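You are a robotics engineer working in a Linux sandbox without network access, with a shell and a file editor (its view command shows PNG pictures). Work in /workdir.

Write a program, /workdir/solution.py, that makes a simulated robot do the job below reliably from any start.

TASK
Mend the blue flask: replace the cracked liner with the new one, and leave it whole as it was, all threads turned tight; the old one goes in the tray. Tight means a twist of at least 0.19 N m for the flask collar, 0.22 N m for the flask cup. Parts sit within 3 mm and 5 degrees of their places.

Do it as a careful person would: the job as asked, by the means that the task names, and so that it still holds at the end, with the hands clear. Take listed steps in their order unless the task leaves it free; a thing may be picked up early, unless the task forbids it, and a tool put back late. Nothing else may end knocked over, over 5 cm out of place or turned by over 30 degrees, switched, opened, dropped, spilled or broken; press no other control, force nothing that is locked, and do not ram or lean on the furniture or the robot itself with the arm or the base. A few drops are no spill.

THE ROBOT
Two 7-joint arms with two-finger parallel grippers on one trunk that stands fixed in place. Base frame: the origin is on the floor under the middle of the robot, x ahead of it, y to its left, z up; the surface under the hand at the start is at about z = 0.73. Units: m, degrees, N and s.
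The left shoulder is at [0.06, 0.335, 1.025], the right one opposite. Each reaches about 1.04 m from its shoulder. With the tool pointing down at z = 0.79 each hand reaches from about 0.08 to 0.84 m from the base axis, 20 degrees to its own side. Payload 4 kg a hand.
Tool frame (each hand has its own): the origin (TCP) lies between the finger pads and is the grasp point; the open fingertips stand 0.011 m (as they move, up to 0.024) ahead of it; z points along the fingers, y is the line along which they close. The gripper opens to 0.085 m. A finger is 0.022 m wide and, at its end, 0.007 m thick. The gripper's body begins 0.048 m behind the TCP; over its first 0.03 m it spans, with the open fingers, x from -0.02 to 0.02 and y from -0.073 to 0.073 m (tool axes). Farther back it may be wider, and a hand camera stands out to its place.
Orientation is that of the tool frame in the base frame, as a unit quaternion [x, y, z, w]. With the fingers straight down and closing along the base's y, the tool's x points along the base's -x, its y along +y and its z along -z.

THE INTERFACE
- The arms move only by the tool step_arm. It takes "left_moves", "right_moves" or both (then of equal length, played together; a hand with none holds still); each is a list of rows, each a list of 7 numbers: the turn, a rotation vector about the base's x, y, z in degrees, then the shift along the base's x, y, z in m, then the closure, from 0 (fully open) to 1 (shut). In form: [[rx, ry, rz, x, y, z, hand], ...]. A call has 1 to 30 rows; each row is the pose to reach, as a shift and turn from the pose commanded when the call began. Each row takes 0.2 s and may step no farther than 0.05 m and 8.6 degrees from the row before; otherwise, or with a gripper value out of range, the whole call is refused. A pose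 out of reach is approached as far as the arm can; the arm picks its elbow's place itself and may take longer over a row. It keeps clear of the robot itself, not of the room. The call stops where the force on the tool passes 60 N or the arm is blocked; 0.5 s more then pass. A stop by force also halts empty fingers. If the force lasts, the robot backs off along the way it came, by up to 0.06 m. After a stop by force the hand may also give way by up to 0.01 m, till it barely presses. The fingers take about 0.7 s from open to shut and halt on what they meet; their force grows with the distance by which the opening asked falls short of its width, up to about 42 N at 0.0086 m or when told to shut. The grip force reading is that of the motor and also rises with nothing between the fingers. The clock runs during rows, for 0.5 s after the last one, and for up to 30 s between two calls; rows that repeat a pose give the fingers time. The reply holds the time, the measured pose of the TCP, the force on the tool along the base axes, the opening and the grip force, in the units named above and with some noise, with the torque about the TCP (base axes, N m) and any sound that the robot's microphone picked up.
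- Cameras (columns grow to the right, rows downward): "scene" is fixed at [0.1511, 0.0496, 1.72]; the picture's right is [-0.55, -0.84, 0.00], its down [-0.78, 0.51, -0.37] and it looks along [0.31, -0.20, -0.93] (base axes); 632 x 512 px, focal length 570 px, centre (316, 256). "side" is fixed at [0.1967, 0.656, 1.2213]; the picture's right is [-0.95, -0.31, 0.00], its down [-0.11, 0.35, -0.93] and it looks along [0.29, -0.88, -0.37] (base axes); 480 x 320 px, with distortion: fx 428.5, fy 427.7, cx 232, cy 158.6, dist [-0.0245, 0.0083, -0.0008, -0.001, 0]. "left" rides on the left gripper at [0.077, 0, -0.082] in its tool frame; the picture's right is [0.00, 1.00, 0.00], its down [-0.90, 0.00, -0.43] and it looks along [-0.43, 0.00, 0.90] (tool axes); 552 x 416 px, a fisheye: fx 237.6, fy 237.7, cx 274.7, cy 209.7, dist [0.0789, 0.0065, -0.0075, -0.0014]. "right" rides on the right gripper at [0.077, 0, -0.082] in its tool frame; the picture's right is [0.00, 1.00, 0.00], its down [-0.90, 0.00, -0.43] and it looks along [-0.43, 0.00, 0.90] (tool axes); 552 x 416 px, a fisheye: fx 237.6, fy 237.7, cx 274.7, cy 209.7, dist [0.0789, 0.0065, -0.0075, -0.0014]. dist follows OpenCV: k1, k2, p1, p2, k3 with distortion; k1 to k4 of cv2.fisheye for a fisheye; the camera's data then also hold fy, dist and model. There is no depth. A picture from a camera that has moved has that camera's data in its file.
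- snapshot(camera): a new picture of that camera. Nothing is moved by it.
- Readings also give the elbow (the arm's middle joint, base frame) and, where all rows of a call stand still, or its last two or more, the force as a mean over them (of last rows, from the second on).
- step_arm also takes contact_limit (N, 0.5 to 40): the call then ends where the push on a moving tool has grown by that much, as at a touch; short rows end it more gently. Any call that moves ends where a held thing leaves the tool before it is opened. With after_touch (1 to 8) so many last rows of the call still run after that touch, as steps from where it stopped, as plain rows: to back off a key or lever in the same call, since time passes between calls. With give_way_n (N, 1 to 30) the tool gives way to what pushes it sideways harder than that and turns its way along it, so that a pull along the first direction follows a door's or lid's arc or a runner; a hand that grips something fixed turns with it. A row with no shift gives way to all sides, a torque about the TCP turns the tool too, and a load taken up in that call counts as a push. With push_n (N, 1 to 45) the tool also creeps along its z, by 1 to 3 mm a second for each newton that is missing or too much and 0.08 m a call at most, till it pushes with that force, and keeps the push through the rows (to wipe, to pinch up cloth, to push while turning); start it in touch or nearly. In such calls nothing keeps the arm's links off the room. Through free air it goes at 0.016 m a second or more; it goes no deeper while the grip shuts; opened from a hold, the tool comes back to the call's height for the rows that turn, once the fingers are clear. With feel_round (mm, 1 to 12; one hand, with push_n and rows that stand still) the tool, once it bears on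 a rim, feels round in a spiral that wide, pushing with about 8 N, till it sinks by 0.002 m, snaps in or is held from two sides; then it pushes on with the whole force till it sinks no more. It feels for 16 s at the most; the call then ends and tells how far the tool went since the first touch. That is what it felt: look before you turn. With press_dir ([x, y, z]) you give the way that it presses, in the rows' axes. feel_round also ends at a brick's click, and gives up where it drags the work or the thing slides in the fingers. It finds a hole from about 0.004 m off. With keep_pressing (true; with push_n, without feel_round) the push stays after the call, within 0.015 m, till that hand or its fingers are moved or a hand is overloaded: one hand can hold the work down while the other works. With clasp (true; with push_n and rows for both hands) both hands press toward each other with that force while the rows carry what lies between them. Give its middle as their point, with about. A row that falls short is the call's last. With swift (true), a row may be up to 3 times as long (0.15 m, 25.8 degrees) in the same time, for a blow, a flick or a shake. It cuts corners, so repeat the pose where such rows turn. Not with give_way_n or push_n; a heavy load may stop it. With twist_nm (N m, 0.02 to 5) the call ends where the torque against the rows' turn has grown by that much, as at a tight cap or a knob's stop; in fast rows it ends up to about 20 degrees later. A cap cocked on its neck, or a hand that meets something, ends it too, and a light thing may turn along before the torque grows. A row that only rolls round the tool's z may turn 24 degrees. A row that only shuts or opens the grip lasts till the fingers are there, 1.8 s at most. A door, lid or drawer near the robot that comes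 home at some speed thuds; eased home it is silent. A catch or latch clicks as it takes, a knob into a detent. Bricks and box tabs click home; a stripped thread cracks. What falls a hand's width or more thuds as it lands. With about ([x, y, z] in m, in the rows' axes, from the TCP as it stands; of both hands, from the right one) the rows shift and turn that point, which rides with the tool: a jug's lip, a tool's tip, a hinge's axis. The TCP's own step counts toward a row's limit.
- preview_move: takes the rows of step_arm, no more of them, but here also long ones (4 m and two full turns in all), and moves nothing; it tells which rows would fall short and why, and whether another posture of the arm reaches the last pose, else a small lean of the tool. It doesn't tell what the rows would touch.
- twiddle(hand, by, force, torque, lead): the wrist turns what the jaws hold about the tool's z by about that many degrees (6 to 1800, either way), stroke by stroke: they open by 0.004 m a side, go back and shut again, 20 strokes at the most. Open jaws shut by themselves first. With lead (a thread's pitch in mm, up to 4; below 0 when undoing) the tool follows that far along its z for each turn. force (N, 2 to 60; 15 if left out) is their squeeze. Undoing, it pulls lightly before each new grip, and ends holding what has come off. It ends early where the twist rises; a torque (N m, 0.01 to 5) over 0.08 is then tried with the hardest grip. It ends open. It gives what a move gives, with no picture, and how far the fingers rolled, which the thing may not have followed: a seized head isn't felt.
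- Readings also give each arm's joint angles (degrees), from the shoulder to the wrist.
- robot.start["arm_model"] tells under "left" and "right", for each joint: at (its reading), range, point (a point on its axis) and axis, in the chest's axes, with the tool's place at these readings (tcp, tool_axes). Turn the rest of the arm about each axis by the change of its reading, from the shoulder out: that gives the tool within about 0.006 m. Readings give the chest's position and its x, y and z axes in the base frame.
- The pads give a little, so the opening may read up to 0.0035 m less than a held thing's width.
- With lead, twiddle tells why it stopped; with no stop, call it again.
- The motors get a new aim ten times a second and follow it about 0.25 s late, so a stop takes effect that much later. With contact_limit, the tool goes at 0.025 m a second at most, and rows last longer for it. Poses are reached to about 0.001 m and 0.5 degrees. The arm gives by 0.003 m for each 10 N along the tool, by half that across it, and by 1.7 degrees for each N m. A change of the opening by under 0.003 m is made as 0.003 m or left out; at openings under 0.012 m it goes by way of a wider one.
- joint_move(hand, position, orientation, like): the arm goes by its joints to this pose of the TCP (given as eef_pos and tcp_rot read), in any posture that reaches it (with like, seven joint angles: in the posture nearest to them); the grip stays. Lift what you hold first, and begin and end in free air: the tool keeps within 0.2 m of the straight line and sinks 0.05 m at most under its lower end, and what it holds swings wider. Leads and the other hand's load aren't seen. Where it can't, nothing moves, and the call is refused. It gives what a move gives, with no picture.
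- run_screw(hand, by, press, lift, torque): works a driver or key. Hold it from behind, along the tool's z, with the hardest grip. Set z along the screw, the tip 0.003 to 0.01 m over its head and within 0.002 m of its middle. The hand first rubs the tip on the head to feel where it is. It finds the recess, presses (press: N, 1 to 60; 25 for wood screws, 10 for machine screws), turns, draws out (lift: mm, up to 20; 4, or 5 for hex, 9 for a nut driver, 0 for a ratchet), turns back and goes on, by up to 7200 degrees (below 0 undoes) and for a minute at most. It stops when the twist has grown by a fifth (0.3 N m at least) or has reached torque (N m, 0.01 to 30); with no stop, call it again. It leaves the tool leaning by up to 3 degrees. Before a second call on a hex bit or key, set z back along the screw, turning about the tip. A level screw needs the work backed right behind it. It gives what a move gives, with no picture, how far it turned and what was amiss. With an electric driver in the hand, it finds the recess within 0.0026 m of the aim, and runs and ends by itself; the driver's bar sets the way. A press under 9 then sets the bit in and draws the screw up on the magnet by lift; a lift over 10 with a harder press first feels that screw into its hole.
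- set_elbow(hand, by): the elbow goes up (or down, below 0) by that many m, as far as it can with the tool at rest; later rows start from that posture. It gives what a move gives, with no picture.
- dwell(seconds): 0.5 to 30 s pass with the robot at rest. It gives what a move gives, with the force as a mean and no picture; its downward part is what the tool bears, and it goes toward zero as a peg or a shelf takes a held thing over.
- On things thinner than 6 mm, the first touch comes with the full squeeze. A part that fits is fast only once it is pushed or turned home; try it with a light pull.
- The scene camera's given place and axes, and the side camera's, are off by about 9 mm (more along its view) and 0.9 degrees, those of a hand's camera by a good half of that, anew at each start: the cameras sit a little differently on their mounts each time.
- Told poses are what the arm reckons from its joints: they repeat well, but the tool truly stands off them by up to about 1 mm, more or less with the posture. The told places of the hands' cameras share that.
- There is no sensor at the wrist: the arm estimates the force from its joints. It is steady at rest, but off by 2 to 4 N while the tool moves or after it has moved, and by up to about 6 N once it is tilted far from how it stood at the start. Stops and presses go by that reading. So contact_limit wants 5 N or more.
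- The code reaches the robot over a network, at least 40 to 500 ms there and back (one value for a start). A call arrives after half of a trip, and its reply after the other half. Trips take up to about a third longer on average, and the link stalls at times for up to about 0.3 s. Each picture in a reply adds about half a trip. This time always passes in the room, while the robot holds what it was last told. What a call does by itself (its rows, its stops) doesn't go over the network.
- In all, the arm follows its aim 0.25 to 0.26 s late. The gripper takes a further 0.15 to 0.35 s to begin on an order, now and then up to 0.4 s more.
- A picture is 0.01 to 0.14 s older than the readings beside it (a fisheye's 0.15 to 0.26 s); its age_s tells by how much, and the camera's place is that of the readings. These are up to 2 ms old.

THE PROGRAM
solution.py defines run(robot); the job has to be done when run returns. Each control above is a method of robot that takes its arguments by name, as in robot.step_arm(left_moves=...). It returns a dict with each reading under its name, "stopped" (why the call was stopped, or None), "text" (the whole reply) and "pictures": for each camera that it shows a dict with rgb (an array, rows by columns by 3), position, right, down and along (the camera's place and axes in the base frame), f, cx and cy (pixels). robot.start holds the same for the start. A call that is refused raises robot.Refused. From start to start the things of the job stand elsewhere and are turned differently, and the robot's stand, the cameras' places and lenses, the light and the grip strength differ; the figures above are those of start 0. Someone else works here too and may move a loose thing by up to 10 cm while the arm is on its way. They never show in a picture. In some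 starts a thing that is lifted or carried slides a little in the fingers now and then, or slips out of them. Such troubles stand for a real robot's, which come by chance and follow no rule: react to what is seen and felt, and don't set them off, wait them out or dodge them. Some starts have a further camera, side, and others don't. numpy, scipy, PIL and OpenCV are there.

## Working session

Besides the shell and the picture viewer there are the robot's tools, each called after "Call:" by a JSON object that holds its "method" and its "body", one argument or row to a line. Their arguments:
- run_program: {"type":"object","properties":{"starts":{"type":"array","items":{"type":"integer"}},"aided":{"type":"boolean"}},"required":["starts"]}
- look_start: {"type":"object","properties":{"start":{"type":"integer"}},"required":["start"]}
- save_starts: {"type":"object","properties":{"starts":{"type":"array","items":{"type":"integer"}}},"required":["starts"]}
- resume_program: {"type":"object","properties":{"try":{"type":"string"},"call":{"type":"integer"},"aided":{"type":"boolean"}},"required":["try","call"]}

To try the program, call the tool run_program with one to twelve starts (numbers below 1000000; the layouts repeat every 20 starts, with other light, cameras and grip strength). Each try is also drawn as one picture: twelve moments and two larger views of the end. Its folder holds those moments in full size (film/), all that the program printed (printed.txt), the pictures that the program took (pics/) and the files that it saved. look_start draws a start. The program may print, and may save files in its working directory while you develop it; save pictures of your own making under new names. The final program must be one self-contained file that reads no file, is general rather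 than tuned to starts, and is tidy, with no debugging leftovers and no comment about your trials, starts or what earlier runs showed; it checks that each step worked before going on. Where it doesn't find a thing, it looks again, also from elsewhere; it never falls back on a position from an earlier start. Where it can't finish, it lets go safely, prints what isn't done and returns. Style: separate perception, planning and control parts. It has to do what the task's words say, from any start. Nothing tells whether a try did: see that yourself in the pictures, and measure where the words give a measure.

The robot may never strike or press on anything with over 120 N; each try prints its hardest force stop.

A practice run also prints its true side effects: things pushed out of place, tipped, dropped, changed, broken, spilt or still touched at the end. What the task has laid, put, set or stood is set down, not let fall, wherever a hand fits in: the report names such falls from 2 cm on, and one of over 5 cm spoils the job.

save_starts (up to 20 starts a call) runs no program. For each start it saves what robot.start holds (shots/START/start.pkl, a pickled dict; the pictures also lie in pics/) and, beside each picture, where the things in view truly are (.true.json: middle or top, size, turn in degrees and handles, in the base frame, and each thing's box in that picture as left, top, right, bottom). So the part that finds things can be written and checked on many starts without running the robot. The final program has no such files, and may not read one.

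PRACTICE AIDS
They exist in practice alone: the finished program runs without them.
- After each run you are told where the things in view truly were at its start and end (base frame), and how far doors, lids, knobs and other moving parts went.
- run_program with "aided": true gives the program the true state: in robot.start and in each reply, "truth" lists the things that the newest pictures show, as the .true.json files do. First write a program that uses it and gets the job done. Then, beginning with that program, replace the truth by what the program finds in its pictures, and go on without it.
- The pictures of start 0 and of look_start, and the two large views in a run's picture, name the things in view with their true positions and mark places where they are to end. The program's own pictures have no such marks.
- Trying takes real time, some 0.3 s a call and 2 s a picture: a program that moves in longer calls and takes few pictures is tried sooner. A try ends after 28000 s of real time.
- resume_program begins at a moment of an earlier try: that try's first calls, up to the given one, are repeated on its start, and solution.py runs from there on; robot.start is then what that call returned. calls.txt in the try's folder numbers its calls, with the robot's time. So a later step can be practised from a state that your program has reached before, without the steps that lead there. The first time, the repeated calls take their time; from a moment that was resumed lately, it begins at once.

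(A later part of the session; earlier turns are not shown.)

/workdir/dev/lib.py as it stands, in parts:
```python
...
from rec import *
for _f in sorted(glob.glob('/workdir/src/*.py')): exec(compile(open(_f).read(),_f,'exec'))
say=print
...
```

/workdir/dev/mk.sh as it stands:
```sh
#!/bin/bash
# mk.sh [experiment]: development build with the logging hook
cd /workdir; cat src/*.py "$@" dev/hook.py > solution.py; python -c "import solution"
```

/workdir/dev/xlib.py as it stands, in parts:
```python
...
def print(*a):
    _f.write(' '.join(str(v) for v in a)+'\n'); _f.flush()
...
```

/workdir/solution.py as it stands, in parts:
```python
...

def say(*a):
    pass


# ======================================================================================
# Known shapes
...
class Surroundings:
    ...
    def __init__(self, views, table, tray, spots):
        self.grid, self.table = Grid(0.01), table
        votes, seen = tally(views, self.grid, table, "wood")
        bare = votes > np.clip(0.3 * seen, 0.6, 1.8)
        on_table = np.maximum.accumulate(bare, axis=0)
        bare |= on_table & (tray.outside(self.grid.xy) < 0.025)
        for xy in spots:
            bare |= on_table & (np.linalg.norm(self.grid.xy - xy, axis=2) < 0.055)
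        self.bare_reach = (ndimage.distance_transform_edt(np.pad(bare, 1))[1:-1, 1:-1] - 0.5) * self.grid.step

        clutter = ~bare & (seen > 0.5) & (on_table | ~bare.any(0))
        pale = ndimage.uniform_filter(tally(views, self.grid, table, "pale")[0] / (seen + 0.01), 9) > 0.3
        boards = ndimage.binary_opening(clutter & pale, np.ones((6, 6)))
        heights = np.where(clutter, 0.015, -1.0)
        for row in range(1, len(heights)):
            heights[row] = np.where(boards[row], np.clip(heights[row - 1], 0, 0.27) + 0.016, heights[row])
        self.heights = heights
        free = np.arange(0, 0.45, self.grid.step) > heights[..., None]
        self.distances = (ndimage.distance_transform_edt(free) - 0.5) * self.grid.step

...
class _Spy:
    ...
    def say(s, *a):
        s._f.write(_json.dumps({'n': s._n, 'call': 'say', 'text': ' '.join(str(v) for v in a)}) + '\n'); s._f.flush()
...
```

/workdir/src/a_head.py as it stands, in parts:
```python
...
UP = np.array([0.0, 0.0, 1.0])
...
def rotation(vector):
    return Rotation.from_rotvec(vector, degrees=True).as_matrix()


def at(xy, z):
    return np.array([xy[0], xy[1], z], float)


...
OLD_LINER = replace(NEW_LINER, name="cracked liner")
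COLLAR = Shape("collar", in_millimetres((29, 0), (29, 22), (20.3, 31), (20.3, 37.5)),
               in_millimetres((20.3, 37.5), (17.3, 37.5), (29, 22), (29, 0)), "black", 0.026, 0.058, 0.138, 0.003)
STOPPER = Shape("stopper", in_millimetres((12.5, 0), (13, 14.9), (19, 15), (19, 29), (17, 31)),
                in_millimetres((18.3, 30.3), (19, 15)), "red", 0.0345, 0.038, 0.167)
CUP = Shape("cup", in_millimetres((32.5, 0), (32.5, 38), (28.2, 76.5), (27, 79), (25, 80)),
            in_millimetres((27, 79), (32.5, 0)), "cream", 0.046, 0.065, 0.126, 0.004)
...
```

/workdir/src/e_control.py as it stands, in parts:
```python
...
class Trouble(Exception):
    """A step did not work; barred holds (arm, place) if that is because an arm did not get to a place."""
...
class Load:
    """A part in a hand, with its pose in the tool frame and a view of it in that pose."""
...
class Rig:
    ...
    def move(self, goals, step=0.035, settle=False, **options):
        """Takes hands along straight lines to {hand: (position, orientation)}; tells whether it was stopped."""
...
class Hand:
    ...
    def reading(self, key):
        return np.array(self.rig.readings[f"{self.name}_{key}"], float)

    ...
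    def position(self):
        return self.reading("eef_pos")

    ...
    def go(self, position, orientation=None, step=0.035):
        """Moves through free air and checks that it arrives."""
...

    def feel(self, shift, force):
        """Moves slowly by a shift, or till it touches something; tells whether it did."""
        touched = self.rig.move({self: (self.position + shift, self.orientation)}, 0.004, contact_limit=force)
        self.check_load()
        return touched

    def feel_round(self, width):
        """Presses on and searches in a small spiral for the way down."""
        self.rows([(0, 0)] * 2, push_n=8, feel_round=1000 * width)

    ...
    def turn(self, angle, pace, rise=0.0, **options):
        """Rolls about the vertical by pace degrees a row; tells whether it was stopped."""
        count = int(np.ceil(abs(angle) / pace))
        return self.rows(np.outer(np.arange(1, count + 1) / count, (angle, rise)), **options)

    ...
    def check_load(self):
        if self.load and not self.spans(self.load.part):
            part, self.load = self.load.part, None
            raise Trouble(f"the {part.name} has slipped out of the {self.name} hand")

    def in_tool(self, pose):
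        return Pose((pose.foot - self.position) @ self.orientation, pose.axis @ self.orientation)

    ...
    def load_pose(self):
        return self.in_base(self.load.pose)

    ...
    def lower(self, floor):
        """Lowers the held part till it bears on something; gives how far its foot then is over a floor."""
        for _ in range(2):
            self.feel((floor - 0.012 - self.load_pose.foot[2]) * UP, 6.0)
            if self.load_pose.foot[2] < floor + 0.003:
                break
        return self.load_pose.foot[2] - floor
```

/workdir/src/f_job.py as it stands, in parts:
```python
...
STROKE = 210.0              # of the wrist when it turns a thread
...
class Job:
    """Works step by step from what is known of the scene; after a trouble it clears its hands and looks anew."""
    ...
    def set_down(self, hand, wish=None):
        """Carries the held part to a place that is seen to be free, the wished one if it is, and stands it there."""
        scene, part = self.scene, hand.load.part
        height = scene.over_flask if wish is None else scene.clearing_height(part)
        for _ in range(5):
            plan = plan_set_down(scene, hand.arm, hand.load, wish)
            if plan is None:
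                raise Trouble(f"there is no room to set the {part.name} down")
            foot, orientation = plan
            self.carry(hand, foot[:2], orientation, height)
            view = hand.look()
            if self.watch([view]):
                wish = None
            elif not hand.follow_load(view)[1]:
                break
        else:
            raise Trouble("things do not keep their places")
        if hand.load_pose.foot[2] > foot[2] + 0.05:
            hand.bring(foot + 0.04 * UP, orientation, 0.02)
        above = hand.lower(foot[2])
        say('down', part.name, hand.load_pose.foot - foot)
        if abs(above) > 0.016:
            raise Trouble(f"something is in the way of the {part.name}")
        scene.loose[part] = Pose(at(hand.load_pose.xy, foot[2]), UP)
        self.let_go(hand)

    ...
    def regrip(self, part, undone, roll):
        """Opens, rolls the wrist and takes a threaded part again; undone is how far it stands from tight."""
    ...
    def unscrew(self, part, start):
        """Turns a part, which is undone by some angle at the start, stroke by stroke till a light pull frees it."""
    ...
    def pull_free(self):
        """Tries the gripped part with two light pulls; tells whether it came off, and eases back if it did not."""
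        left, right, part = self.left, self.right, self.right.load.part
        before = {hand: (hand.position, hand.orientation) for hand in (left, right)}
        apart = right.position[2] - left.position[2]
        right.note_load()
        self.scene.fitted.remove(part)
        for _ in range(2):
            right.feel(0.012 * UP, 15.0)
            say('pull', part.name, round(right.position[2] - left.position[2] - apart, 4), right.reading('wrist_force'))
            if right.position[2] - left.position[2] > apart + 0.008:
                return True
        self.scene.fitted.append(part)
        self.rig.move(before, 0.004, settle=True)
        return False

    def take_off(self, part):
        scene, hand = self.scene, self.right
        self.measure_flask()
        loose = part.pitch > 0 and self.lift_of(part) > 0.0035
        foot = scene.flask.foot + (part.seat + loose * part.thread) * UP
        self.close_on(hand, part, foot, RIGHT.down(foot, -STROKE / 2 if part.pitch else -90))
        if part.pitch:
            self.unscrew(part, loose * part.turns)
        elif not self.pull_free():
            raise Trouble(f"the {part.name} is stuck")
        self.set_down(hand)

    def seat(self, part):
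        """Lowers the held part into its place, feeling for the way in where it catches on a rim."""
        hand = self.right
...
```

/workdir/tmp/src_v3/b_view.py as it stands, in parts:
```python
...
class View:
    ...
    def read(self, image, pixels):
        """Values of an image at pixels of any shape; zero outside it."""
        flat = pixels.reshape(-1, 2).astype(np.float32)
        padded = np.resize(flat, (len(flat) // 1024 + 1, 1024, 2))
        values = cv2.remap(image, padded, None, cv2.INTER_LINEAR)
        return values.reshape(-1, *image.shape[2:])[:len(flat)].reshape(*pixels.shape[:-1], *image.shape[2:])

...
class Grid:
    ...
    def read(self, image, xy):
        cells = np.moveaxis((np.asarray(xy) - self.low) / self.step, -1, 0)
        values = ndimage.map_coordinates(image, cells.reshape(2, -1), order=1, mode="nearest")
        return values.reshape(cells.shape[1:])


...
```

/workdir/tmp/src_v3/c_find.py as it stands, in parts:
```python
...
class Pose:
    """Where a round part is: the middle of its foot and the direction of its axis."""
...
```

```bash
cd /workdir; cp -r src tmp/src_v4; python - <<'EOF'
import re
p='src/e_control.py'; s=open(p).read()
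old=s[s.index('    def feel(self, shift, force):'):s.index('    def feel_round')]
new='''    def feel(self, shift, force, turn=0.0):
        """Moves slowly by a shift and a turn about the vertical, or till it touches something; tells whether it did."""
        goal = self.position + shift, rotation(turn * UP) @ self.orientation
        touched = self.rig.move({self: goal}, 0.004, contact_limit=force)
        self.check_load()
        return touched

'''
s=s.replace(old,new); open(p,'w').write(s)
p='src/f_job.py'; s=open(p).read()
s=s.replace("            right.feel(0.012 * UP, 15.0)\n","            right.feel(0.012 * UP, 15.0, 20 * (part is CUP))\n")
s=s.replace("""            raise Trouble(f"the {part.name} is stuck")
        self.set_down(hand)
""","""            raise Trouble(f"the {part.name} is stuck")
        if part is CUP:     # it fits closely over the collar, and is kept turning so that it does not catch there
            hand.feel(0.04 * UP, 15.0, -75)
        self.set_down(hand)
""")
s=s.replace("""        if abs(above) > 0.016:
            raise Trouble(f"something is in the way of the {part.name}")
""","""        if above > 0.026:
            raise Trouble(f"something is in the way of the {part.name}", (hand.arm, foot))
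""")
open(p,'w').write(s)
EOF
grep -n "def pull_free" -A18 src/f_job.py; cat src/b_view.py
```

```text
348:    def pull_free(self):
349-        """Tries the gripped part with two light pulls; tells whether it came off, and eases back if it did not."""
350-        left, right, part = self.left, self.right, self.right.load.part
351-        before = {hand: (hand.position, hand.orientation) for hand in (left, right)}
352-        apart = right.position[2] - left.position[2]
353-        right.note_load()
354-        self.scene.fitted.remove(part)
355-        for _ in range(2):
356-            right.feel(0.012 * UP, 15.0, 20 * (part is CUP))
357-            say('pull', part.name, round(right.position[2] - left.position[2] - apart, 4), right.reading('wrist_force'))
358-            if right.position[2] - left.position[2] > apart + 0.008:
359-                return True
360-        self.scene.fitted.append(part)
361-        self.rig.move(before, 0.004, settle=True)
362-        return False
363-
364-    def take_off(self, part):
365-        scene, hand = self.scene, self.right
366-        self.measure_flask()


# ======================================================================================
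# Perception: pictures and the calibration of the hand cameras
# ======================================================================================

def ramp(value, low, high):
    """0 at low and beyond, 1 at high and beyond."""
    return np.clip((value - low) / (high - low), 0.0, 1.0)


class Camera:
    """What is learnt about a hand camera: how it sits on its mount and how it sees wood."""

    def __init__(self):
        self.mount = np.zeros(6)
        self.wood = np.zeros(2)


class View:
    """One picture of a hand camera, placed in the base frame."""

    def __init__(self, picture, camera, gap):
        self.picture, self.camera, self.gap = picture, camera, gap
        self.told_origin = np.array(picture["position"], float)
        self.told_axes = Rotation.from_matrix([picture[k] for k in ("right", "down", "along")]).as_matrix()
        self.focal = np.array([picture["f"], picture["fy"]])
        self.centre = np.array([picture["cx"], picture["cy"]])
        self.log = cv2.GaussianBlur(np.log(picture["rgb"].astype(np.float32) + 8), (0, 0), 0.7)
        self.place(camera.mount)

    def place(self, mount):
        self.origin = self.told_origin + mount[3:] @ self.told_axes
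        self.axes = rotation(mount[:3]).T @ self.told_axes
        self.clear = self.unhidden()

    def trim(self, shift):
        """Corrects the camera's mount so that what this view shows appears moved by a shift."""
        self.camera.mount[3:] += self.told_axes @ shift
        self.place(self.camera.mount)

    def distort(self, angle):
        return angle * np.polyval([*self.picture["dist"][::-1], 1.0], angle * angle)

    def project(self, points):
        local = (points - self.origin) @ self.axes.T
        spread = np.hypot(local[..., 0], local[..., 1]) + 1e-9
        angle = np.minimum(np.arctan2(spread, local[..., 2]), 1.45)
        return self.centre + self.focal * local[..., :2] * (self.distort(angle) / spread)[..., None]

    def bearings(self, pixels):
        """Unit rays through pixels, in the camera's own axes."""
        flat = (pixels - self.centre) / self.focal
        spread = np.linalg.norm(flat, axis=-1) + 1e-9
        angles = np.linspace(0, 1.4, 600)
        angle = np.interp(spread, self.distort(angles), angles)
        return np.concatenate([flat * (np.sin(angle) / spread)[..., None], np.cos(angle)[..., None]], -1)

    def read(self, image, pixels):
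        """Values of an image at pixels of any shape; zero outside it."""
        flat = pixels.reshape(-1, 2).astype(np.float32)
        padded = np.resize(flat, (len(flat) // 1024 + 1, 1024, 2))
        values = cv2.remap(image, padded, None, cv2.INTER_LINEAR)
        return values.reshape(-1, *image.shape[2:])[:len(flat)].reshape(*pixels.shape[:-1], *image.shape[2:])

    def unhidden(self):
        """1 where the picture shows the room, 0 on the hand's own fingers and outside the lens."""
        mask = np.zeros(self.log.shape[:2], np.uint8)
        cv2.circle(mask, tuple(self.centre.round().astype(int)), 268, 1, -1)
        for box in hand_boxes(self.gap):
            points = (box_points(box, 0.01) - CAMERA_IN_TOOL) @ CAMERA_AXES_IN_TOOL.T
            pixels = self.project(self.told_origin + points @ self.told_axes)
            cv2.fillConvexPoly(mask, cv2.convexHull(pixels.round().astype(np.int32)), 0)
        return cv2.erode(mask, np.ones((5, 5)), borderValue=0).astype(np.float32)

    @cached_property
    def chroma(self):
        """Red against green and green against blue."""
        return -np.diff(cv2.GaussianBlur(self.log, (0, 0), 0.8), axis=2)

    @cached_property
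    def tones(self):
        """Brightness and two colour differences, for finding edges."""
        mix = np.array([[0.33, 0.34, 0.33], [1.0, -1.0, 0.0], [0.0, 1.0, -1.0]], np.float32)
        tones = cv2.GaussianBlur(self.picture["rgb"].astype(np.float32) @ mix.T, (0, 0), 0.8)
        return tones * (130 / max(np.percentile(tones[..., 0][self.clear > 0], 80), 30)).astype(np.float32)

    @cached_property
    def colours(self):
        """How much each pixel looks like each material, from 0 to 1."""
        red, yellow = np.moveaxis(self.chroma - self.camera.wood.astype(np.float32), 2, 0)
        wood = ramp(yellow, -0.28, -0.16) * ramp(yellow, 0.30, 0.20) * ramp(abs(red), 0.17, 0.10)
        light = self.log[..., 1]
        shade = light - np.percentile(light[self.clear > 0], 80)
        pale = ramp(yellow, -0.14, -0.24) * ramp(yellow, -0.85, -0.75) * ramp(abs(red + 0.12), 0.26, 0.18)
        return {"wood": wood,
                "blue": ramp(yellow, -0.62, -0.78) * ramp(red, -0.18, -0.30),
                "red": ramp(red, 0.25, 0.45),
                "cream": pale * ramp(yellow + red, -0.72, -0.58) * ramp(shade, -0.9, -0.5),
                "pale": pale,
                "dull": pale * ramp(shade, 0.25, -0.1),
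                "black": ramp(yellow, -0.15, -0.3) * ramp(shade, -0.4, -0.8),
                "dark": ramp(yellow, -0.1, -0.25) * (0.4 + 0.6 * ramp(shade, -0.4, -1.2))}


class Grid:
    """Square cells over the part of the table that the hands can work on."""

    def __init__(self, step, low=(0.12, -0.66), high=(0.92, 0.66)):
        self.step, self.low = step, np.array(low)
        self.xy = np.stack(np.meshgrid(*[np.arange(a, b, step) for a, b in zip(low, high)], indexing="ij"), -1)

    def points(self, z):
        return np.dstack([self.xy, np.full(self.xy.shape[:2], z)])

    def read(self, image, xy):
        cells = np.moveaxis((np.asarray(xy) - self.low) / self.step, -1, 0)
        values = ndimage.map_coordinates(image, cells.reshape(2, -1), order=1, mode="nearest")
        return values.reshape(cells.shape[1:])


def learn_wood(views):
    """The commonest colour of the table top in the pictures of one camera."""
    points = Grid(0.01, (0.36, -0.3), (0.56, 0.3)).points(TABLE_GUESS)
    samples = []
    for view in views:
        pixels = view.project(points)
        samples.append(view.read(view.chroma, pixels)[view.read(view.clear, pixels) > 0.99])
    samples = np.concatenate(samples)
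    return np.median(samples[samples[:, 1] > np.percentile(samples[:, 1], 45)], axis=0)


def grain_map(view, grid, table):
    """The wood grain as seen from straight above, and where it is seen well."""
    points = grid.points(table)
    pixels = view.project(points)
    light = view.read(view.log.mean(2), pixels)
    near = np.linalg.norm(points - view.origin, axis=2) < 1.55 * (view.origin[2] - table)
    good = ((view.read(view.colours["wood"] * view.clear, pixels) > 0.5) & near).astype(np.float32)
    good = cv2.erode(cv2.medianBlur(good, 5), np.ones((5, 5)))
    mean = cv2.GaussianBlur(light * good, (0, 0), 3.5) / (cv2.GaussianBlur(good, (0, 0), 3.5) + 1e-6)
    return cv2.GaussianBlur(np.clip(light - mean, -0.08, 0.08) * good, (0, 0), 0.7), good


def match_grain(first, second, reach, half=20):
    """Cells of the first grain map, where they lie in the second, and the 2x2 weight of each match."""
    (grain_a, good_a), (grain_b, good_b) = first, second
    shared = cv2.blur(good_a * good_b, (2 * half + 1,) * 2)
    edge, matches = half + reach, []
    for row in range(edge, shared.shape[0] - edge - 1, 3 * half // 2):
        for col in range(edge, shared.shape[1] - edge - 1, 3 * half // 2):
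            if shared[row, col] < 0.75:
                continue
            score = cv2.matchTemplate(grain_b[row - edge:row + edge + 1, col - edge:col + edge + 1],
                                      grain_a[row - half:row + half + 1, col - half:col + half + 1],
                                      cv2.TM_CCORR_NORMED)
            i, j = np.unravel_index(score.argmax(), score.shape)
            if score[i, j] < 0.45 or min(i, j) == 0 or max(i, j) == 2 * reach:
                continue
            s = score[i - 1:i + 2, j - 1:j + 2].astype(float)
            cross = (s[0, 2] + s[2, 0] - s[0, 0] - s[2, 2]) / 4
            curve = np.array([[2 * s[1, 1] - s[0, 1] - s[2, 1], cross], [cross, 2 * s[1, 1] - s[1, 0] - s[1, 2]]])
            if np.linalg.eigvalsh(curve)[0] < 0.01:
                continue
            peak = np.linalg.solve(curve, [(s[2, 1] - s[0, 1]) / 2, (s[1, 2] - s[1, 0]) / 2])
            if abs(peak).max() < 1.5:
                cell = np.array([row, col])
                matches.append((cell, cell + peak + (i - reach, j - reach),
                                np.linalg.cholesky(curve / np.trace(curve) * 2).T))
    return matches


def calibrate(views):
    """Fits the cameras' mounts and the table's height so that the grain agrees between the views.

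    Returns the table's height and the number of grain patches that agree within a millimetre.
    """
    cameras = list({id(view.camera): view.camera for view in views}.values())
    owner = np.array([cameras.index(view.camera) for view in views])
    told_origin = np.array([view.told_origin for view in views])
    told_axes = np.array([view.told_axes for view in views])
    mount_spread = np.array([0.6, 0.6, 0.6, 0.004, 0.004, 0.004])
    pose_spread = np.array([0.04, 0.04, 0.04, 0.0003, 0.0003, 0.0003])
    grid, unknowns = Grid(0.0016), np.zeros(1 + 6 * len(cameras) + 6 * len(views))

    def unpack(x):
        mounts = x[1:1 + 6 * len(cameras)].reshape(-1, 6) * mount_spread
        return TABLE_GUESS + 0.001 * x[0], mounts, mounts[owner] + x[-6 * len(views):].reshape(-1, 6) * pose_spread

    def misfit(x):
        table, _, poses = unpack(x)
        origins = told_origin + np.einsum("ni,nij->nj", poses[:, 3:], told_axes)
        axes = np.einsum("nji,njk->nik", rotation(poses[:, :3]), told_axes)
        rays = np.einsum("mpi,mpij->mpj", bearings, axes[pairs])
        hits = origins[pairs] + rays * ((table - origins[pairs][..., 2]) / rays[..., 2])[..., None]
        return np.einsum("mij,mj->mi", weights, hits[:, 0, :2] - hits[:, 1, :2])

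    for reach in (14, 4):
        table = unpack(unknowns)[0]
        maps = [grain_map(view, grid, table) for view in views]
        pairs, bearings, weights = [], [], []
        for pair in combinations(range(len(views)), 2):
            for *cells, weight in match_grain(maps[pair[0]], maps[pair[1]], reach):
                pairs.append(pair)
                weights.append(weight)
                bearings.append([views[k].bearings(views[k].project(at(grid.low + grid.step * cell, table)))
                                 for k, cell in zip(pair, cells)])
        if len(pairs) < 30:
            return table, 0
        pairs, bearings, weights = np.array(pairs), np.array(bearings), np.array(weights)
        for tolerance in (0.006, 0.002, 0.0008, 0.0005):
            errors = misfit(unknowns)
            trust = 1 / np.sqrt(1 + (errors ** 2).sum(1, keepdims=True) / tolerance ** 2) / (1.5 * tolerance)
            slopes = np.array([((misfit(unknowns + 1e-3 * step) - errors) * trust).ravel() / 1e-3
                               for step in np.eye(len(unknowns))])
            unknowns = unknowns - np.linalg.solve(slopes @ slopes.T + np.eye(len(unknowns)),
                                                  slopes @ (errors * trust).ravel() + unknowns)
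        table, mounts, _ = unpack(unknowns)
        for camera, mount in zip(cameras, mounts):
            camera.mount = mount
        for view in views:
            view.place(view.camera.mount)
    say('calib', len(pairs), np.median(np.linalg.norm(misfit(unknowns), axis=1)) * 1000, unknowns[-6 * len(views):].reshape(-1, 6).std(0))
    return table, int((np.linalg.norm(misfit(unknowns), axis=1) < 0.001).sum())
```

```bash
cd /workdir; cat dev/x_drop.py; cat dev/x_trouble.py; cat dev/jumps.py | head -40
```

```text
# ---- development only: forced troubles
import sys as _sys
_SETS = [
    [('take_off/set_down/carry', 'cup', 2, 'raise'), ('take_off/unscrew/turn', 'collar', 2, 'raise'), ('put_on/measure_flask', None, 2, 'raise'),
     ('screw_on/turn', 'collar', 2, 'raise'), ('put_on/seat', 'cup', 1, 'raise')],
    [('take_hold/set_down/carry', 'new liner', 2, 'raise'), ('take_hold/shift_flask/bring', None, 1, 'raise'), ('take_off/set_down/carry', 'cracked liner', 2, 'raise'),
     ('put_on/carry', 'new liner', 2, 'raise'), ('put_on/let_go', None, 4, 'raise'), ('put_flask_back/shift_flask/bring', None, 2, 'raise')],
    [('take_off/pull_free', 'stopper', 2, 'drop'), ('take_off/pull_free', 'cracked liner', 2, 'drop'), ('unscrew/pull_free', 'cup', 2, 'drop'),
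     ('unscrew/pull_free', 'collar', 2, 'drop'), ('put_on/pick_up/note_load', 'collar', 1, 'liftdrop'), ('put_on/pick_up/note_load', 'new liner', 1, 'liftdrop')],
]
_call = Rig.call
_state = {}
def _forced(self, name, **k):
    reply = _call(self, name, **k)
    if 'set' not in _state:
        _state['set'] = [list(t) for t in _SETS[_CHOOSE(self.robot.start)]]; say('FORCED SET', _state['set'])
    stack = []; f = _sys._getframe(1)
    while f and f.f_code.co_name != 'run': stack.append(f.f_code.co_name); f = f.f_back
    stack = '/'.join(stack[::-1])
    for t in _state['set']:
        hands = [h for h in (self.right, self.left) if h.load and h.load.part.name == t[1]]
        if t[2] > 0 and t[0] in stack and (t[1] is None or hands) and 'clear_hands' not in stack:
            t[2] -= 1
            if t[2] == 0:
                say('FORCED', t, stack)
                if t[3] == 'raise': raise Trouble('forced')
                h = hands[0]
                if t[3] == 'liftdrop': _call(self, 'step_arm', **{h.name + '_moves': [[0, 0, 0, 0, 0, 0.02, 1.0]]})
                _call(self, 'step_arm', **{h.name + '_moves': [[0, 0, 0, 0, 0, 0, 0.0]]})
                _call(self, 'step_arm', **{h.name + '_moves': [[0, 0, 0, 0, 0, 0.04, 0.0], [0, 0, 0, 0, 0, 0.07, 0.0]]})
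                _call(self, 'step_arm', **{h.name + '_moves': [[0, 0, 0, 0, 0, 0, 1.0]]})
                if name == 'snapshot': h.check_load()
    return reply
Rig.call = _forced
def _CHOOSE(start):
    c = [t['centre'] for t in start['truth'] if t['name'] == 'flask casing'][0]
    spread = np.hypot(c[0] - 0.06, c[1] + 0.335)
    return 1 if spread > 0.615 else 0 if int(abs(start['right_eef_pos'][0]) * 1e4) % 2 else 2
def _CHOOSE(start): return 2


# ---- development only: forced troubles
import sys as _sys
_SETS = [
    [('take_off/set_down/carry', 'cup', 2, 'raise'), ('take_off/unscrew/turn', 'collar', 2, 'raise'), ('put_on/measure_flask', None, 2, 'raise'),
     ('screw_on/turn', 'collar', 2, 'raise'), ('put_on/seat', 'cup', 1, 'raise')],
    [('take_hold/set_down/carry', 'new liner', 2, 'raise'), ('take_hold/shift_flask/bring', None, 1, 'raise'), ('take_off/set_down/carry', 'cracked liner', 2, 'raise'),
     ('put_on/carry', 'new liner', 2, 'raise'), ('put_on/let_go', None, 4, 'raise'), ('put_flask_back/shift_flask/bring', None, 2, 'raise')],
    [('take_off/pull_free', 'stopper', 2, 'drop'), ('take_off/pull_free', 'cracked liner', 2, 'drop'), ('unscrew/pull_free', 'cup', 2, 'drop'),
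     ('unscrew/pull_free', 'collar', 2, 'drop'), ('put_on/pick_up/note_load', 'collar', 1, 'liftdrop'), ('put_on/pick_up/note_load', 'new liner', 1, 'liftdrop')],
]
_call = Rig.call
_state = {}
def _forced(self, name, **k):
    reply = _call(self, name, **k)
    if 'set' not in _state:
        _state['set'] = [list(t) for t in _SETS[_CHOOSE(self.robot.start)]]; say('FORCED SET', _state['set'])
    stack = []; f = _sys._getframe(1)
    while f and f.f_code.co_name != 'run': stack.append(f.f_code.co_name); f = f.f_back
    stack = '/'.join(stack[::-1])
    for t in _state['set']:
        hands = [h for h in (self.right, self.left) if h.load and h.load.part.name == t[1]]
        if t[2] > 0 and t[0] in stack and (t[1] is None or hands) and 'clear_hands' not in stack:
            t[2] -= 1
            if t[2] == 0:
                say('FORCED', t, stack)
                if t[3] == 'raise': raise Trouble('forced')
                h = hands[0]
                if t[3] == 'liftdrop': _call(self, 'step_arm', **{h.name + '_moves': [[0, 0, 0, 0, 0, 0.02, 1.0]]})
                _call(self, 'step_arm', **{h.name + '_moves': [[0, 0, 0, 0, 0, 0, 0.0]]})
                _call(self, 'step_arm', **{h.name + '_moves': [[0, 0, 0, 0, 0, 0.04, 0.0], [0, 0, 0, 0, 0, 0.07, 0.0]]})
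                _call(self, 'step_arm', **{h.name + '_moves': [[0, 0, 0, 0, 0, 0, 1.0]]})
                if name == 'snapshot': h.check_load()
    return reply
Rig.call = _forced
def _CHOOSE(start):
    c = [t['centre'] for t in start['truth'] if t['name'] == 'flask casing'][0]
    spread = np.hypot(c[0] - 0.06, c[1] + 0.335)
    return 1 if spread > 0.615 else 0 if int(abs(start['right_eef_pos'][0]) * 1e4) % 2 else 2
# jumps.py runs...: things that moved while no hand gripped them, and slides of held things
import sys,json,glob,re,numpy as np
from scipy.spatial.transform import Rotation
np.set_printoptions(precision=3,suppress=True,linewidth=200)
for d in sorted(sum([glob.glob('/workdir/runs/*'+a+'*') for a in sys.argv[1:]],[])):
    try: f=open(d+'/calls.jsonl')
    except: continue
    last={}; near={}; R={}; out=[]; rel={}; ey=0; clo={'left':0,'right':0}
    for l in f:
        c=json.loads(l)
        if c['call']=='say': continue
        R.update(c['reply']); ey=min(ey,R['right_elbow'][1])
        for h in clo:
            if h+'_moves' in c['args']: clo[h]=c['args'][h+'_moves'][-1][6]
        holder=lambda o:[h for h in clo if clo[h]==1 and np.linalg.norm(np.array(R[h+'_eef_pos'])[:2]-o[:2])<0.045 and R[h+'_eef_pos'][2]-o[2]<0.125]
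        for n,o in last.items():
            if holder(o): near[n]=True
        for x in c['reply'].get('truth') or []:
            if 'centre' not in x or x['name']=='leaflet': continue
            n=x['name']; v=np.array(x['centre']); 
            if n in last and np.linalg.norm(v-last[n])>0.004 and not near.get(n):
                out.append(f"  {c['n']} {'/'.join(c['stack'][1:4])} JUMP {n} {last[n]} -> {v} tilt {x.get('tilt')}")
            if x.get('tilt',0)>3 and re.search('flask|liner',n): out.append(f"  {c['n']} TILT {n} {x['tilt']}")
            last[n]=v; hs=holder(v); near[n]=bool(hs)
            if hs and 'carry' in c['stack'] and 'casing' not in n:
                h=hs[-1]; r=Rotation.from_quat(R[h+'_tcp_rot']).as_matrix().T@(v-R[h+'_eef_pos'])
                if np.hypot(*r[:2])<0.02 and not (h=='left' and abs(R['left_tcp_rot'][3])>0.2):
                    if n in rel and rel[n][1]>c['n']-8 and np.linalg.norm(r-rel[n][0])>0.003 and near.get(n): out.append(f"  {c['n']} {'/'.join(c['stack'][1:4])} SLIDE {n} {r-rel[n][0]}")
                    rel[n]=(r,c['n'])
        s=c['reply'].get('sound') or c['reply'].get('sounds')
        if s: out.append(f"  {c['n']} {'/'.join(c['stack'][1:4])} SOUND {s}")
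        st=c['reply'].get('stopped')
        if st and not re.search('changed by as much|twist|torque|it sank',st): out.append(f"  {c['n']} STOP {st[:150]}")
    print(d.split('/')[-1],'elbow y',ey); print(*out[:12],sep='\n',end='\n' if out else '')
```

```bash
cd /workdir; cat > dev/x_snag.py <<'EOF'

def run(robot):
    from types import SimpleNamespace
    job = Job(robot); rig = job.rig; r, l = rig.right, rig.left
    r.closure = l.closure = 1.0
    def show(tag):
        t = {x['name'][6:]: (x.get('centre'), x.get('tilt'), x.get('yaw')) for x in rig.readings.get('truth') or [] if x['name'] in ('flask cup', 'flask casing')}
        print(tag, r.position.round(4), round(r.roll), 'R', r.reading('wrist_force'), 'L', l.reading('wrist_force'), l.position[2], r.gap, t)
    show('start')
    foot = at(r.position, 0.73)
    job.scene = SimpleNamespace(fitted=[OLD_LINER, COLLAR, STOPPER, CUP], flask=Pose(foot, UP), table=0.73)
    r.load = Load(CUP, r.in_tool(Pose(foot + (CUP.seat + 0.006) * UP, UP)))
    for k in range(3):
        if k == 0: print(job.pull_free())
        else: job.unscrew(CUP, CUP.turns)
        show('pulled')
        r.feel(0.04 * UP, 15.0, -75); show('drawn')
        if k == 2: break
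        r.lower(0.73 + CUP.seat + CUP.thread); show('lowered')
        job.scene.fitted.append(CUP)
        if k == 1:
            r.turn(-25, 7.2, push_n=5, twist_nm=0.32); show('turned on')
        job.regrip(CUP, CUP.turns, -STROKE / 2); show('regripped')
EOF
dev/mk.sh dev/x_snag.py
```

```text
(no output)
```

Call:
{"method": "resume_program", "body": {
  "try": "026_start230",
  "call": 69,
  "aided": true
}}

```text
start 230: the program ran to its end; ended at 188 s after 21 calls; force stops 0; side effects: vac casing is still touched; vac cup is still touched; picture: runs/032_start230/film.png
truly, at the start (base frame, m): flask casing middle [0.385, 0.064, 0.805], turned -71.0 degrees; new liner middle [0.482, 0.164, 0.817], turned -47.0 degrees; flask cup middle [0.385, 0.064, 0.896], turned -71.0 degrees; tray top [0.468, -0.137, 0.734], turned -27.0 degrees; lemon box middle [0.465, 0.305, 0.739], turned -4.0 degrees; lime box middle [0.485, 0.385, 0.739], turned 3.0 degrees; teal mailer right inner wall middle [0.345, 0.408, 0.731], turned to -0.0 degrees (shut 90.0, open 0.0); teal mailer right lid wing middle [0.493, 0.477, 0.731], turned to 0.0 degrees (shut 90.0, open 0.0); teal mailer right back ear middle [0.417, 0.469, 0.731], turned to 0.0 degrees (shut 90.0, open 0.0); teal mailer right wall top middle [0.345, 0.435, 0.731], turned to -0.0 degrees (shut 90.0, open 0.0); tray middle [0.468, -0.137, 0.745], turned -27.0 degrees; teal mailer right outer wall middle [0.345, 0.462, 0.731], turned to -0.0 degrees (shut 90.0, open 0.0)
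truly, at the end (base frame, m): flask casing middle [0.384, 0.062, 0.81], turned -71.0 degrees; new liner middle [0.282, 0.18, 0.817], turned -60.0 degrees; flask collar middle [0.383, 0.063, 0.891], turned -71.0 degrees; flask cup middle [0.384, 0.064, 0.959], turned 27.0 degrees; tray top [0.468, -0.137, 0.734], turned -27.0 degrees; tray middle [0.468, -0.137, 0.745], turned -27.0 degrees; lemon box middle [0.465, 0.305, 0.739], turned -4.0 degrees; lime box middle [0.485, 0.385, 0.739], turned 3.0 degrees; teal mailer right inner wall middle [0.345, 0.408, 0.731], turned to -0.0 degrees (shut 90.0, open 0.0); teal mailer right wall top middle [0.345, 0.435, 0.731], turned to -0.0 degrees (shut 90.0, open 0.0); teal mailer right outer wall middle [0.345, 0.462, 0.731], turned to -0.0 degrees (shut 90.0, open 0.0); teal mailer right back ear middle [0.417, 0.469, 0.731], turned to 0.0 degrees (shut 90.0, open 0.0); teal mailer right front ear middle [0.273, 0.469, 0.731], turned to -0.0 degrees (shut 90.0, open 0.0); leaflet middle [0.751, -0.19, 0.863], turned -91.0 degrees; teal mailer right lid wing middle [0.493, 0.477, 0.731], turned to 0.0 degrees (shut 90.0, open 0.0)
truly, parts that move: teal mailer right inner wall turns from 90 (shut) to 0 (open) degrees: -0 at the start, -0 to -0 on the way, -0 at the end; teal mailer right lid wing turns from 90 (shut) to 0 (open) degrees: 0 at the start, 0 to 0 on the way, 0 at the end; teal mailer right back ear turns from 90 (shut) to 0 (open) degrees: 0 at the start, 0 to 0 on the way, 0 at the end; teal mailer right wall top turns from 90 (shut) to 0 (open) degrees: -0 at the start, -0 to -0 on the way, -0 at the end; teal mailer right outer wall turns from 90 (shut) to 0 (open) degrees: -0 at the start, -0 to -0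 on the way, -0 at the end; teal mailer right front ear turns from 90 (shut) to 0 (open) degrees: -0 at the start, -0 to -0 on the way, -0 at the end; teal mailer lid turns from 90 (shut) to 0 (open) degrees: -0 at the start, -0 to -0 on the way, -0 at the end; teal mailer back wall turns from 90 (shut) to 0 (open) degrees: -0 at the start, -0 to -0 on the way, -0 at the end
start [0.3833 0.0642 0.9092] 105 R [-1.1  0.   0.4] L [ 2.5  0.4 -0.5] 0.8156 0.0651 {'casing': ([0.384, 0.064, 0.805], 0, -71.0), 'cup': ([0.384, 0.063, 0.902], 0, -162.0)}
True
pulled [0.3837 0.0641 0.9219] 125 R [ 0.4 -1.3 -1.2] L [ 2.4  0.8 -0.9] 0.8156 0.0651 {'casing': ([0.384, 0.064, 0.805], 0, -71.0), 'cup': ([0.385, 0.063, 0.915], 0, -141.0)}
drawn [0.3831 0.0647 0.9611] 50 R [ 0.9 -0.3 -0.7] L [ 2.4  0.8 -1. ] 0.8156 0.0651 {'casing': ([0.384, 0.064, 0.805], 0, -71.0), 'cup': ([0.384, 0.064, 0.954], 0, 144.0)}
lowered [0.3832 0.0647 0.9091] 50 R [-0.3  0.9 -0.4] L [ 1.9  0.5 -1.1] 0.8156 0.0651 {'casing': ([0.384, 0.064, 0.805], 0, -72.0), 'cup': ([0.384, 0.063, 0.902], 0, 144.0)}
regripped [0.3835 0.0646 0.9085] -105 R [-0.4 -0.9  0.8] L [ 1.6  1.1 -1.4] 0.8156 0.0651 {'casing': ([0.384, 0.064, 0.805], 0, -71.0), 'cup': ([0.384, 0.064, 0.902], 0, 144.0)}
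pulled [0.3834 0.0637 0.9204] -85 R [ 0.3 -0.6 -1.4] L [ 2.   0.9 -1.5] 0.8156 0.0644 {'casing': ([0.384, 0.064, 0.805], 0, -71.0), 'cup': ([0.384, 0.064, 0.914], 0, 160.0)}
drawn [0.3836 0.0644 0.9604] -160 R [-0.4 -0.2 -3.3] L [ 1.9  0.2 -1.8] 0.8156 0.0644 {'casing': ([0.384, 0.064, 0.805], 0, -71.0), 'cup': ([0.384, 0.064, 0.954], 0, 85.0)}
lowered [0.3835 0.0642 0.909 ] -160 R [-1.2 -1.2 -0.6] L [ 2.4  0.7 -1.2] 0.8157 0.0644 {'casing': ([0.384, 0.064, 0.805], 0, -71.0), 'cup': ([0.384, 0.064, 0.902], 0, 85.0)}
turned on [0.3837 0.0642 0.9087] 175 R [-3.1 -1.6  4.1] L [ 2.5  0.4 -1.7] 0.8157 0.0644 {'casing': ([0.384, 0.064, 0.805], 0, -72.0), 'cup': ([0.385, 0.064, 0.902], 0, 59.0)}
regripped [0.3833 0.0644 0.9084] -105 R [ 1.7 -1.7 -0.3] L [-0.4  0.4 -2. ] 0.8157 0.0651 {'casing': ([0.384, 0.064, 0.805], 0, -71.0), 'cup': ([0.384, 0.064, 0.902], 0, 59.0)}
pulled [0.3835 0.0641 0.9256] -67 R [-1.7 -1.2 -0.5] L [ 0.5 -1.5 -3.6] 0.8199 0.0651 {'casing': ([0.384, 0.062, 0.81], 1, -71.0), 'cup': ([0.384, 0.064, 0.919], 1, 97.0)}
drawn [0.3832 0.0638 0.9651] -143 R [ 0.  -1.6 -0.6] L [ 0.6 -1.5 -3.5] 0.8199 0.0649 {'casing': ([0.384, 0.062, 0.81], 1, -71.0), 'cup': ([0.384, 0.064, 0.959], 1, 27.0)}
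```

Call:
{"method": "resume_program", "body": {
  "try": "028_start242",
  "call": 78,
  "aided": true
}}

```text
start 242: the program ran to its end; ended at 179 s after 21 calls; force stops 0; side effects: vac casing is still touched; vac cup is still touched; picture: runs/033_start242/film.png
truly, at the start (base frame, m): flask casing middle [0.514, 0.096, 0.805], turned -117.0 degrees; new liner middle [0.464, 0.196, 0.817], turned -163.0 degrees; flask cup middle [0.514, 0.096, 0.896], turned -117.0 degrees; tray top [0.415, -0.19, 0.734], turned -90.0 degrees; tray middle [0.415, -0.19, 0.745], turned -90.0 degrees; lemon box middle [0.465, 0.405, 0.739], turned -4.0 degrees; leaflet middle [0.75, 0.125, 0.863], turned -96.0 degrees; lime box middle [0.485, 0.485, 0.739], turned 3.0 degrees
truly, at the end (base frame, m): flask casing middle [0.479, 0.059, 0.81], turned -113.0 degrees; new liner middle [0.342, 0.121, 0.817], turned 179.0 degrees; flask collar middle [0.479, 0.059, 0.891], turned -113.0 degrees; flask cup middle [0.48, 0.059, 0.959], turned -20.0 degrees; tray top [0.415, -0.19, 0.734], turned -90.0 degrees; tray middle [0.415, -0.19, 0.745], turned -90.0 degrees; leaflet middle [0.75, 0.125, 0.863], turned -96.0 degrees; lemon box middle [0.465, 0.405, 0.739], turned -4.0 degrees; lime box middle [0.485, 0.485, 0.739], turned 3.0 degrees
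start [0.4795 0.058  0.9093] 105 R [1.7 1.  0.4] L [ 1.9 -3.   0.1] 0.8156 0.0653 {'casing': ([0.479, 0.058, 0.805], 0, -117.0), 'cup': ([0.48, 0.058, 0.902], 0, 153.0)}
True
pulled [0.4802 0.0576 0.9217] 125 R [ 0.9  0.5 -1.8] L [ 1.4 -3.   0.3] 0.8156 0.0653 {'casing': ([0.479, 0.058, 0.805], 0, -117.0), 'cup': ([0.481, 0.058, 0.915], 0, 173.0)}
drawn [0.4794 0.058  0.9613] 50 R [ 2.   0.7 -1.1] L [ 0.8 -3.3  0.1] 0.8156 0.0653 {'casing': ([0.479, 0.058, 0.805], 0, -117.0), 'cup': ([0.48, 0.058, 0.954], 1, 98.0)}
lowered [0.479  0.058  0.9092] 50 R [1.1 1.2 0.5] L [ 1.3 -3.6  0.2] 0.8157 0.0653 {'casing': ([0.479, 0.058, 0.805], 0, -117.0), 'cup': ([0.479, 0.058, 0.902], 0, 98.0)}
regripped [0.4796 0.0577 0.9081] -105 R [ 1.  -1.  -0.1] L [ 2.3 -3.5 -0.1] 0.8156 0.0653 {'casing': ([0.48, 0.058, 0.805], 0, -117.0), 'cup': ([0.48, 0.058, 0.902], 0, 98.0)}
pulled [0.4798 0.0576 0.9203] -85 R [ 2.3  0.5 -1.6] L [ 0.4 -3.9 -1.8] 0.8157 0.0653 {'casing': ([0.479, 0.06, 0.805], 1, -113.0), 'cup': ([0.479, 0.058, 0.914], 1, 118.0)}
drawn [0.4796 0.0576 0.9604] -160 R [ 1.1 -0.3 -1. ] L [ 0.3 -4.  -1.6] 0.8157 0.0653 {'casing': ([0.479, 0.06, 0.805], 1, -113.0), 'cup': ([0.48, 0.058, 0.954], 1, 43.0)}
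lowered [0.4792 0.0586 0.9086] -160 R [3.5 0.1 0.8] L [ 1.2 -2.9 -1.5] 0.8154 0.0653 {'casing': ([0.479, 0.06, 0.805], 0, -113.0), 'cup': ([0.479, 0.059, 0.902], 0, 43.0)}
turned on [0.4794 0.0582 0.9084] 176 R [-0.2  2.   3.2] L [ 2.  -3.9 -1.1] 0.8155 0.0653 {'casing': ([0.48, 0.06, 0.805], 1, -113.0), 'cup': ([0.48, 0.059, 0.902], 1, 18.0)}
regripped [0.4797 0.0581 0.9085] -105 R [ 0.6  1.4 -0.5] L [ 0.6 -2.7 -1.6] 0.8154 0.0644 {'casing': ([0.479, 0.06, 0.805], 0, -113.0), 'cup': ([0.479, 0.059, 0.902], 0, 18.0)}
pulled [0.4801 0.0579 0.9261] -67 R [ 0.2 -0.2 -1. ] L [ 0.2 -2.5 -3.6] 0.8198 0.0644 {'casing': ([0.479, 0.059, 0.81], 0, -113.0), 'cup': ([0.479, 0.059, 0.92], 0, 55.0)}
drawn [0.48   0.0577 0.9658] -143 R [ 0.5 -0.3 -1.2] L [ 0.4 -2.2 -3.7] 0.8199 0.0644 {'casing': ([0.479, 0.059, 0.81], 0, -113.0), 'cup': ([0.48, 0.059, 0.959], 0, -20.0)}
```

```bash
cd /workdir; python - <<'EOF'
p='src/f_job.py'; s=open(p).read()
s=s.replace("hand.feel(0.04 * UP, 15.0, -75)","hand.feel(0.04 * UP, 15.0, -0.6 * hand.roll)")
s=s.replace("""            if right.position[2] - left.position[2] > apart + 0.008:
                return True
""","""            if right.position[2] - left.position[2] > apart + 0.008:
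                if left.load_pose.foot[2] > self.scene.table + 0.003:
                    left.go(*before[left], 0.004)
                return True
""")
open(p,'w').write(s)
EOF
python - <<'EOF'
# how far does the left hand's idea of the flask foot lie from the table at the pulls?
import json,glob,numpy as np
for d in sorted(glob.glob('/workdir/runs/026*')):
    L=[json.loads(l) for l in open(d+'/calls.jsonl')]
    tab=[float(c['text'].split()[1]) for c in L if c['call']=='say' and c['text'].startswith('cal ')][0]
    z=[(round((c['reply']['left_eef_pos'][2]-0.085-tab)*1000,1)) for c in L if c['call']=='step_arm' and 'pull_free' in c['stack']]
    g=[(round((c['reply']['left_eef_pos'][2]-0.085-tab)*1000,1)) for c in L if c['call']=='step_arm' and 'grasp_flask' in c['stack'] and 'grip' in c['stack']]
    print(d[-12:],g,z)
EOF
```

```text
026_start220 [0.1] [0.1, 0.1, 0.1, 0.1]
026_start221 [0.6] [0.6, 0.6, 0.6, 0.6]
026_start222 [0.0, -0.3, 0.0] [0.1, -0.2, -0.2, -0.2]
026_start223 [-0.1] [-0.1, -0.1, 0.1, 0.1]
026_start224 [0.1, -0.8, 0.4] [-0.7, -0.7, -0.8, -0.8]
026_start225 [-0.2, 1.0, 1.0] [0.9, 0.9, 0.8, 0.8]
026_start226 [0.0] [0.0, 0.0, 0.1, 0.1]
026_start227 [-0.1] [-0.1, -0.1, -0.1, -0.1]
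026_start228 [0.4, -0.4] [0.4, 0.4, 0.4, 0.5, -0.4]
026_start229 [0.4] [0.4, 0.4, 0.4, 0.4]
026_start230 [0.2, 0.1] [0.2, 0.1, 0.2, 0.2]
026_start231 [1.0, 0.1, 0.3] [-0.0, -0.0, -0.0, -0.0]
```

```bash
cd /workdir; cat > dev/final.py <<'EOF'
# final.py: solution.py from src without the development logging
import glob,re,ast,builtins
s=''.join(open(p).read() for p in sorted(glob.glob('/workdir/src/*.py')))
s=s.replace('def say(*a):\n    pass\n\n\n','')
s=''.join(l for l in s.splitlines(True) if not re.match(r'\s*say\(',l) and l.strip()!='self.heights = heights')
assert 'say(' not in s
open('/workdir/solution.py','w').write(s)
for i,l in enumerate(s.splitlines(),1):
    if len(l)>120 or l!=l.rstrip(): print('LONG',i,len(l),l.strip()[:70])
tree=ast.parse(s)
loads={n.id for n in ast.walk(tree) if isinstance(n,ast.Name) and isinstance(n.ctx,ast.Load)}|{n.attr for n in ast.walk(tree) if isinstance(n,ast.Attribute) and isinstance(n.ctx,ast.Load)}
for n in ast.walk(tree):
    if isinstance(n,(ast.FunctionDef,ast.ClassDef)) and n.name not in loads and not n.name.startswith('__') and n.name!='run': print('UNUSED def',n.name)
    if isinstance(n,(ast.Import,ast.ImportFrom)):
        for a in n.names:
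            if (a.asname or a.name) not in loads: print('UNUSED import',a.name)
    if isinstance(n,ast.Attribute) and isinstance(n.ctx,ast.Store) and n.attr not in loads: print('UNUSED attr',n.attr)
    if isinstance(n,ast.FunctionDef):
        L={m.id for m in ast.walk(n) if isinstance(m,ast.Name) and isinstance(m.ctx,ast.Load)}
        S={m.id for m in ast.walk(n) if isinstance(m,ast.Name) and isinstance(m.ctx,ast.Store)}|{a.arg for a in n.args.args}
        for v in S-L-{'_','self'}: print('UNUSED var',n.name,v)
for n in tree.body:
    if isinstance(n,ast.Assign):
        for m in ast.walk(n):
            if isinstance(m,ast.Name) and isinstance(m.ctx,ast.Store) and m.id not in loads: print('UNUSED const',m.id)
print(len(s.splitlines()),'lines')
EOF
python dev/final.py; python -c "import solution"; grep -n "#" solution.py | grep -v "====" 
```

```text
LONG 436 121 trials = np.stack(np.meshgrid(*[np.linspace(-span, span, count)] * len
1739 lines
20:# Known shapes
53:    grip_height: float = 0.0    # of the tool's centre over the foot
54:    width: float = 0.0          # where it is gripped
55:    seat: float = 0.0           # of its foot over the casing's foot, when it is in place
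56:    pitch: float = 0.0          # of its thread
87:BARREL = replace(CASING, outline=CASING.outline[:2], rings=CASING.rings[2:])    # what the cup leaves in view
137:# Perception: pictures and the calibration of the hand cameras
360:# Perception: finding and measuring the round parts
363:SEEN, SURE = 0.2, 0.35      # qualities of a match
532:# Perception: the tray and the rest of the table
615:# Planning
618:TRAVEL_HEIGHT = 0.27        # of an empty hand over the table
619:HEADROOM = 0.025            # of a carried part over the flask
620:LOW_CARRY = 0.015           # of a liner that is only shifted on the table
622:STANDOFF = 0.125            # of the holding hand from the flask's axis, before it closes in
623:WORK_REACH = 0.61           # of the flask from the right shoulder
624:WRIST_BACK = 0.3095         # from the tool's centre
1050:# Control: the two hands
1142:    # ---- the arm
1197:    # ---- the fingers and what they hold
1258:# The job
1262:STROKE = 210.0              # of the wrist when it turns a thread
1263:TIGHT, FIRM = 0.45, 0.75    # N m, with a wide margin over what either thread needs
1273:        self.home = None            # where the flask belongs
1274:        self.secured = 0            # how many parts of the assembly are checked to be in place
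1275:        self.stowed = False         # whether the old liner is checked to be in the tray
1277:    # ---- looking
1389:    # ---- moving parts
1450:    # ---- holding the flask
1526:    # ---- threads
1546:            if at_end:      # one that only rests on its thread will not turn back before it has been turned on a little
1586:    # ---- taking apart and putting together
1615:        if part is CUP:     # it fits closely over the collar, and is kept turning so that it does not catch there
1667:    # ---- the whole
```

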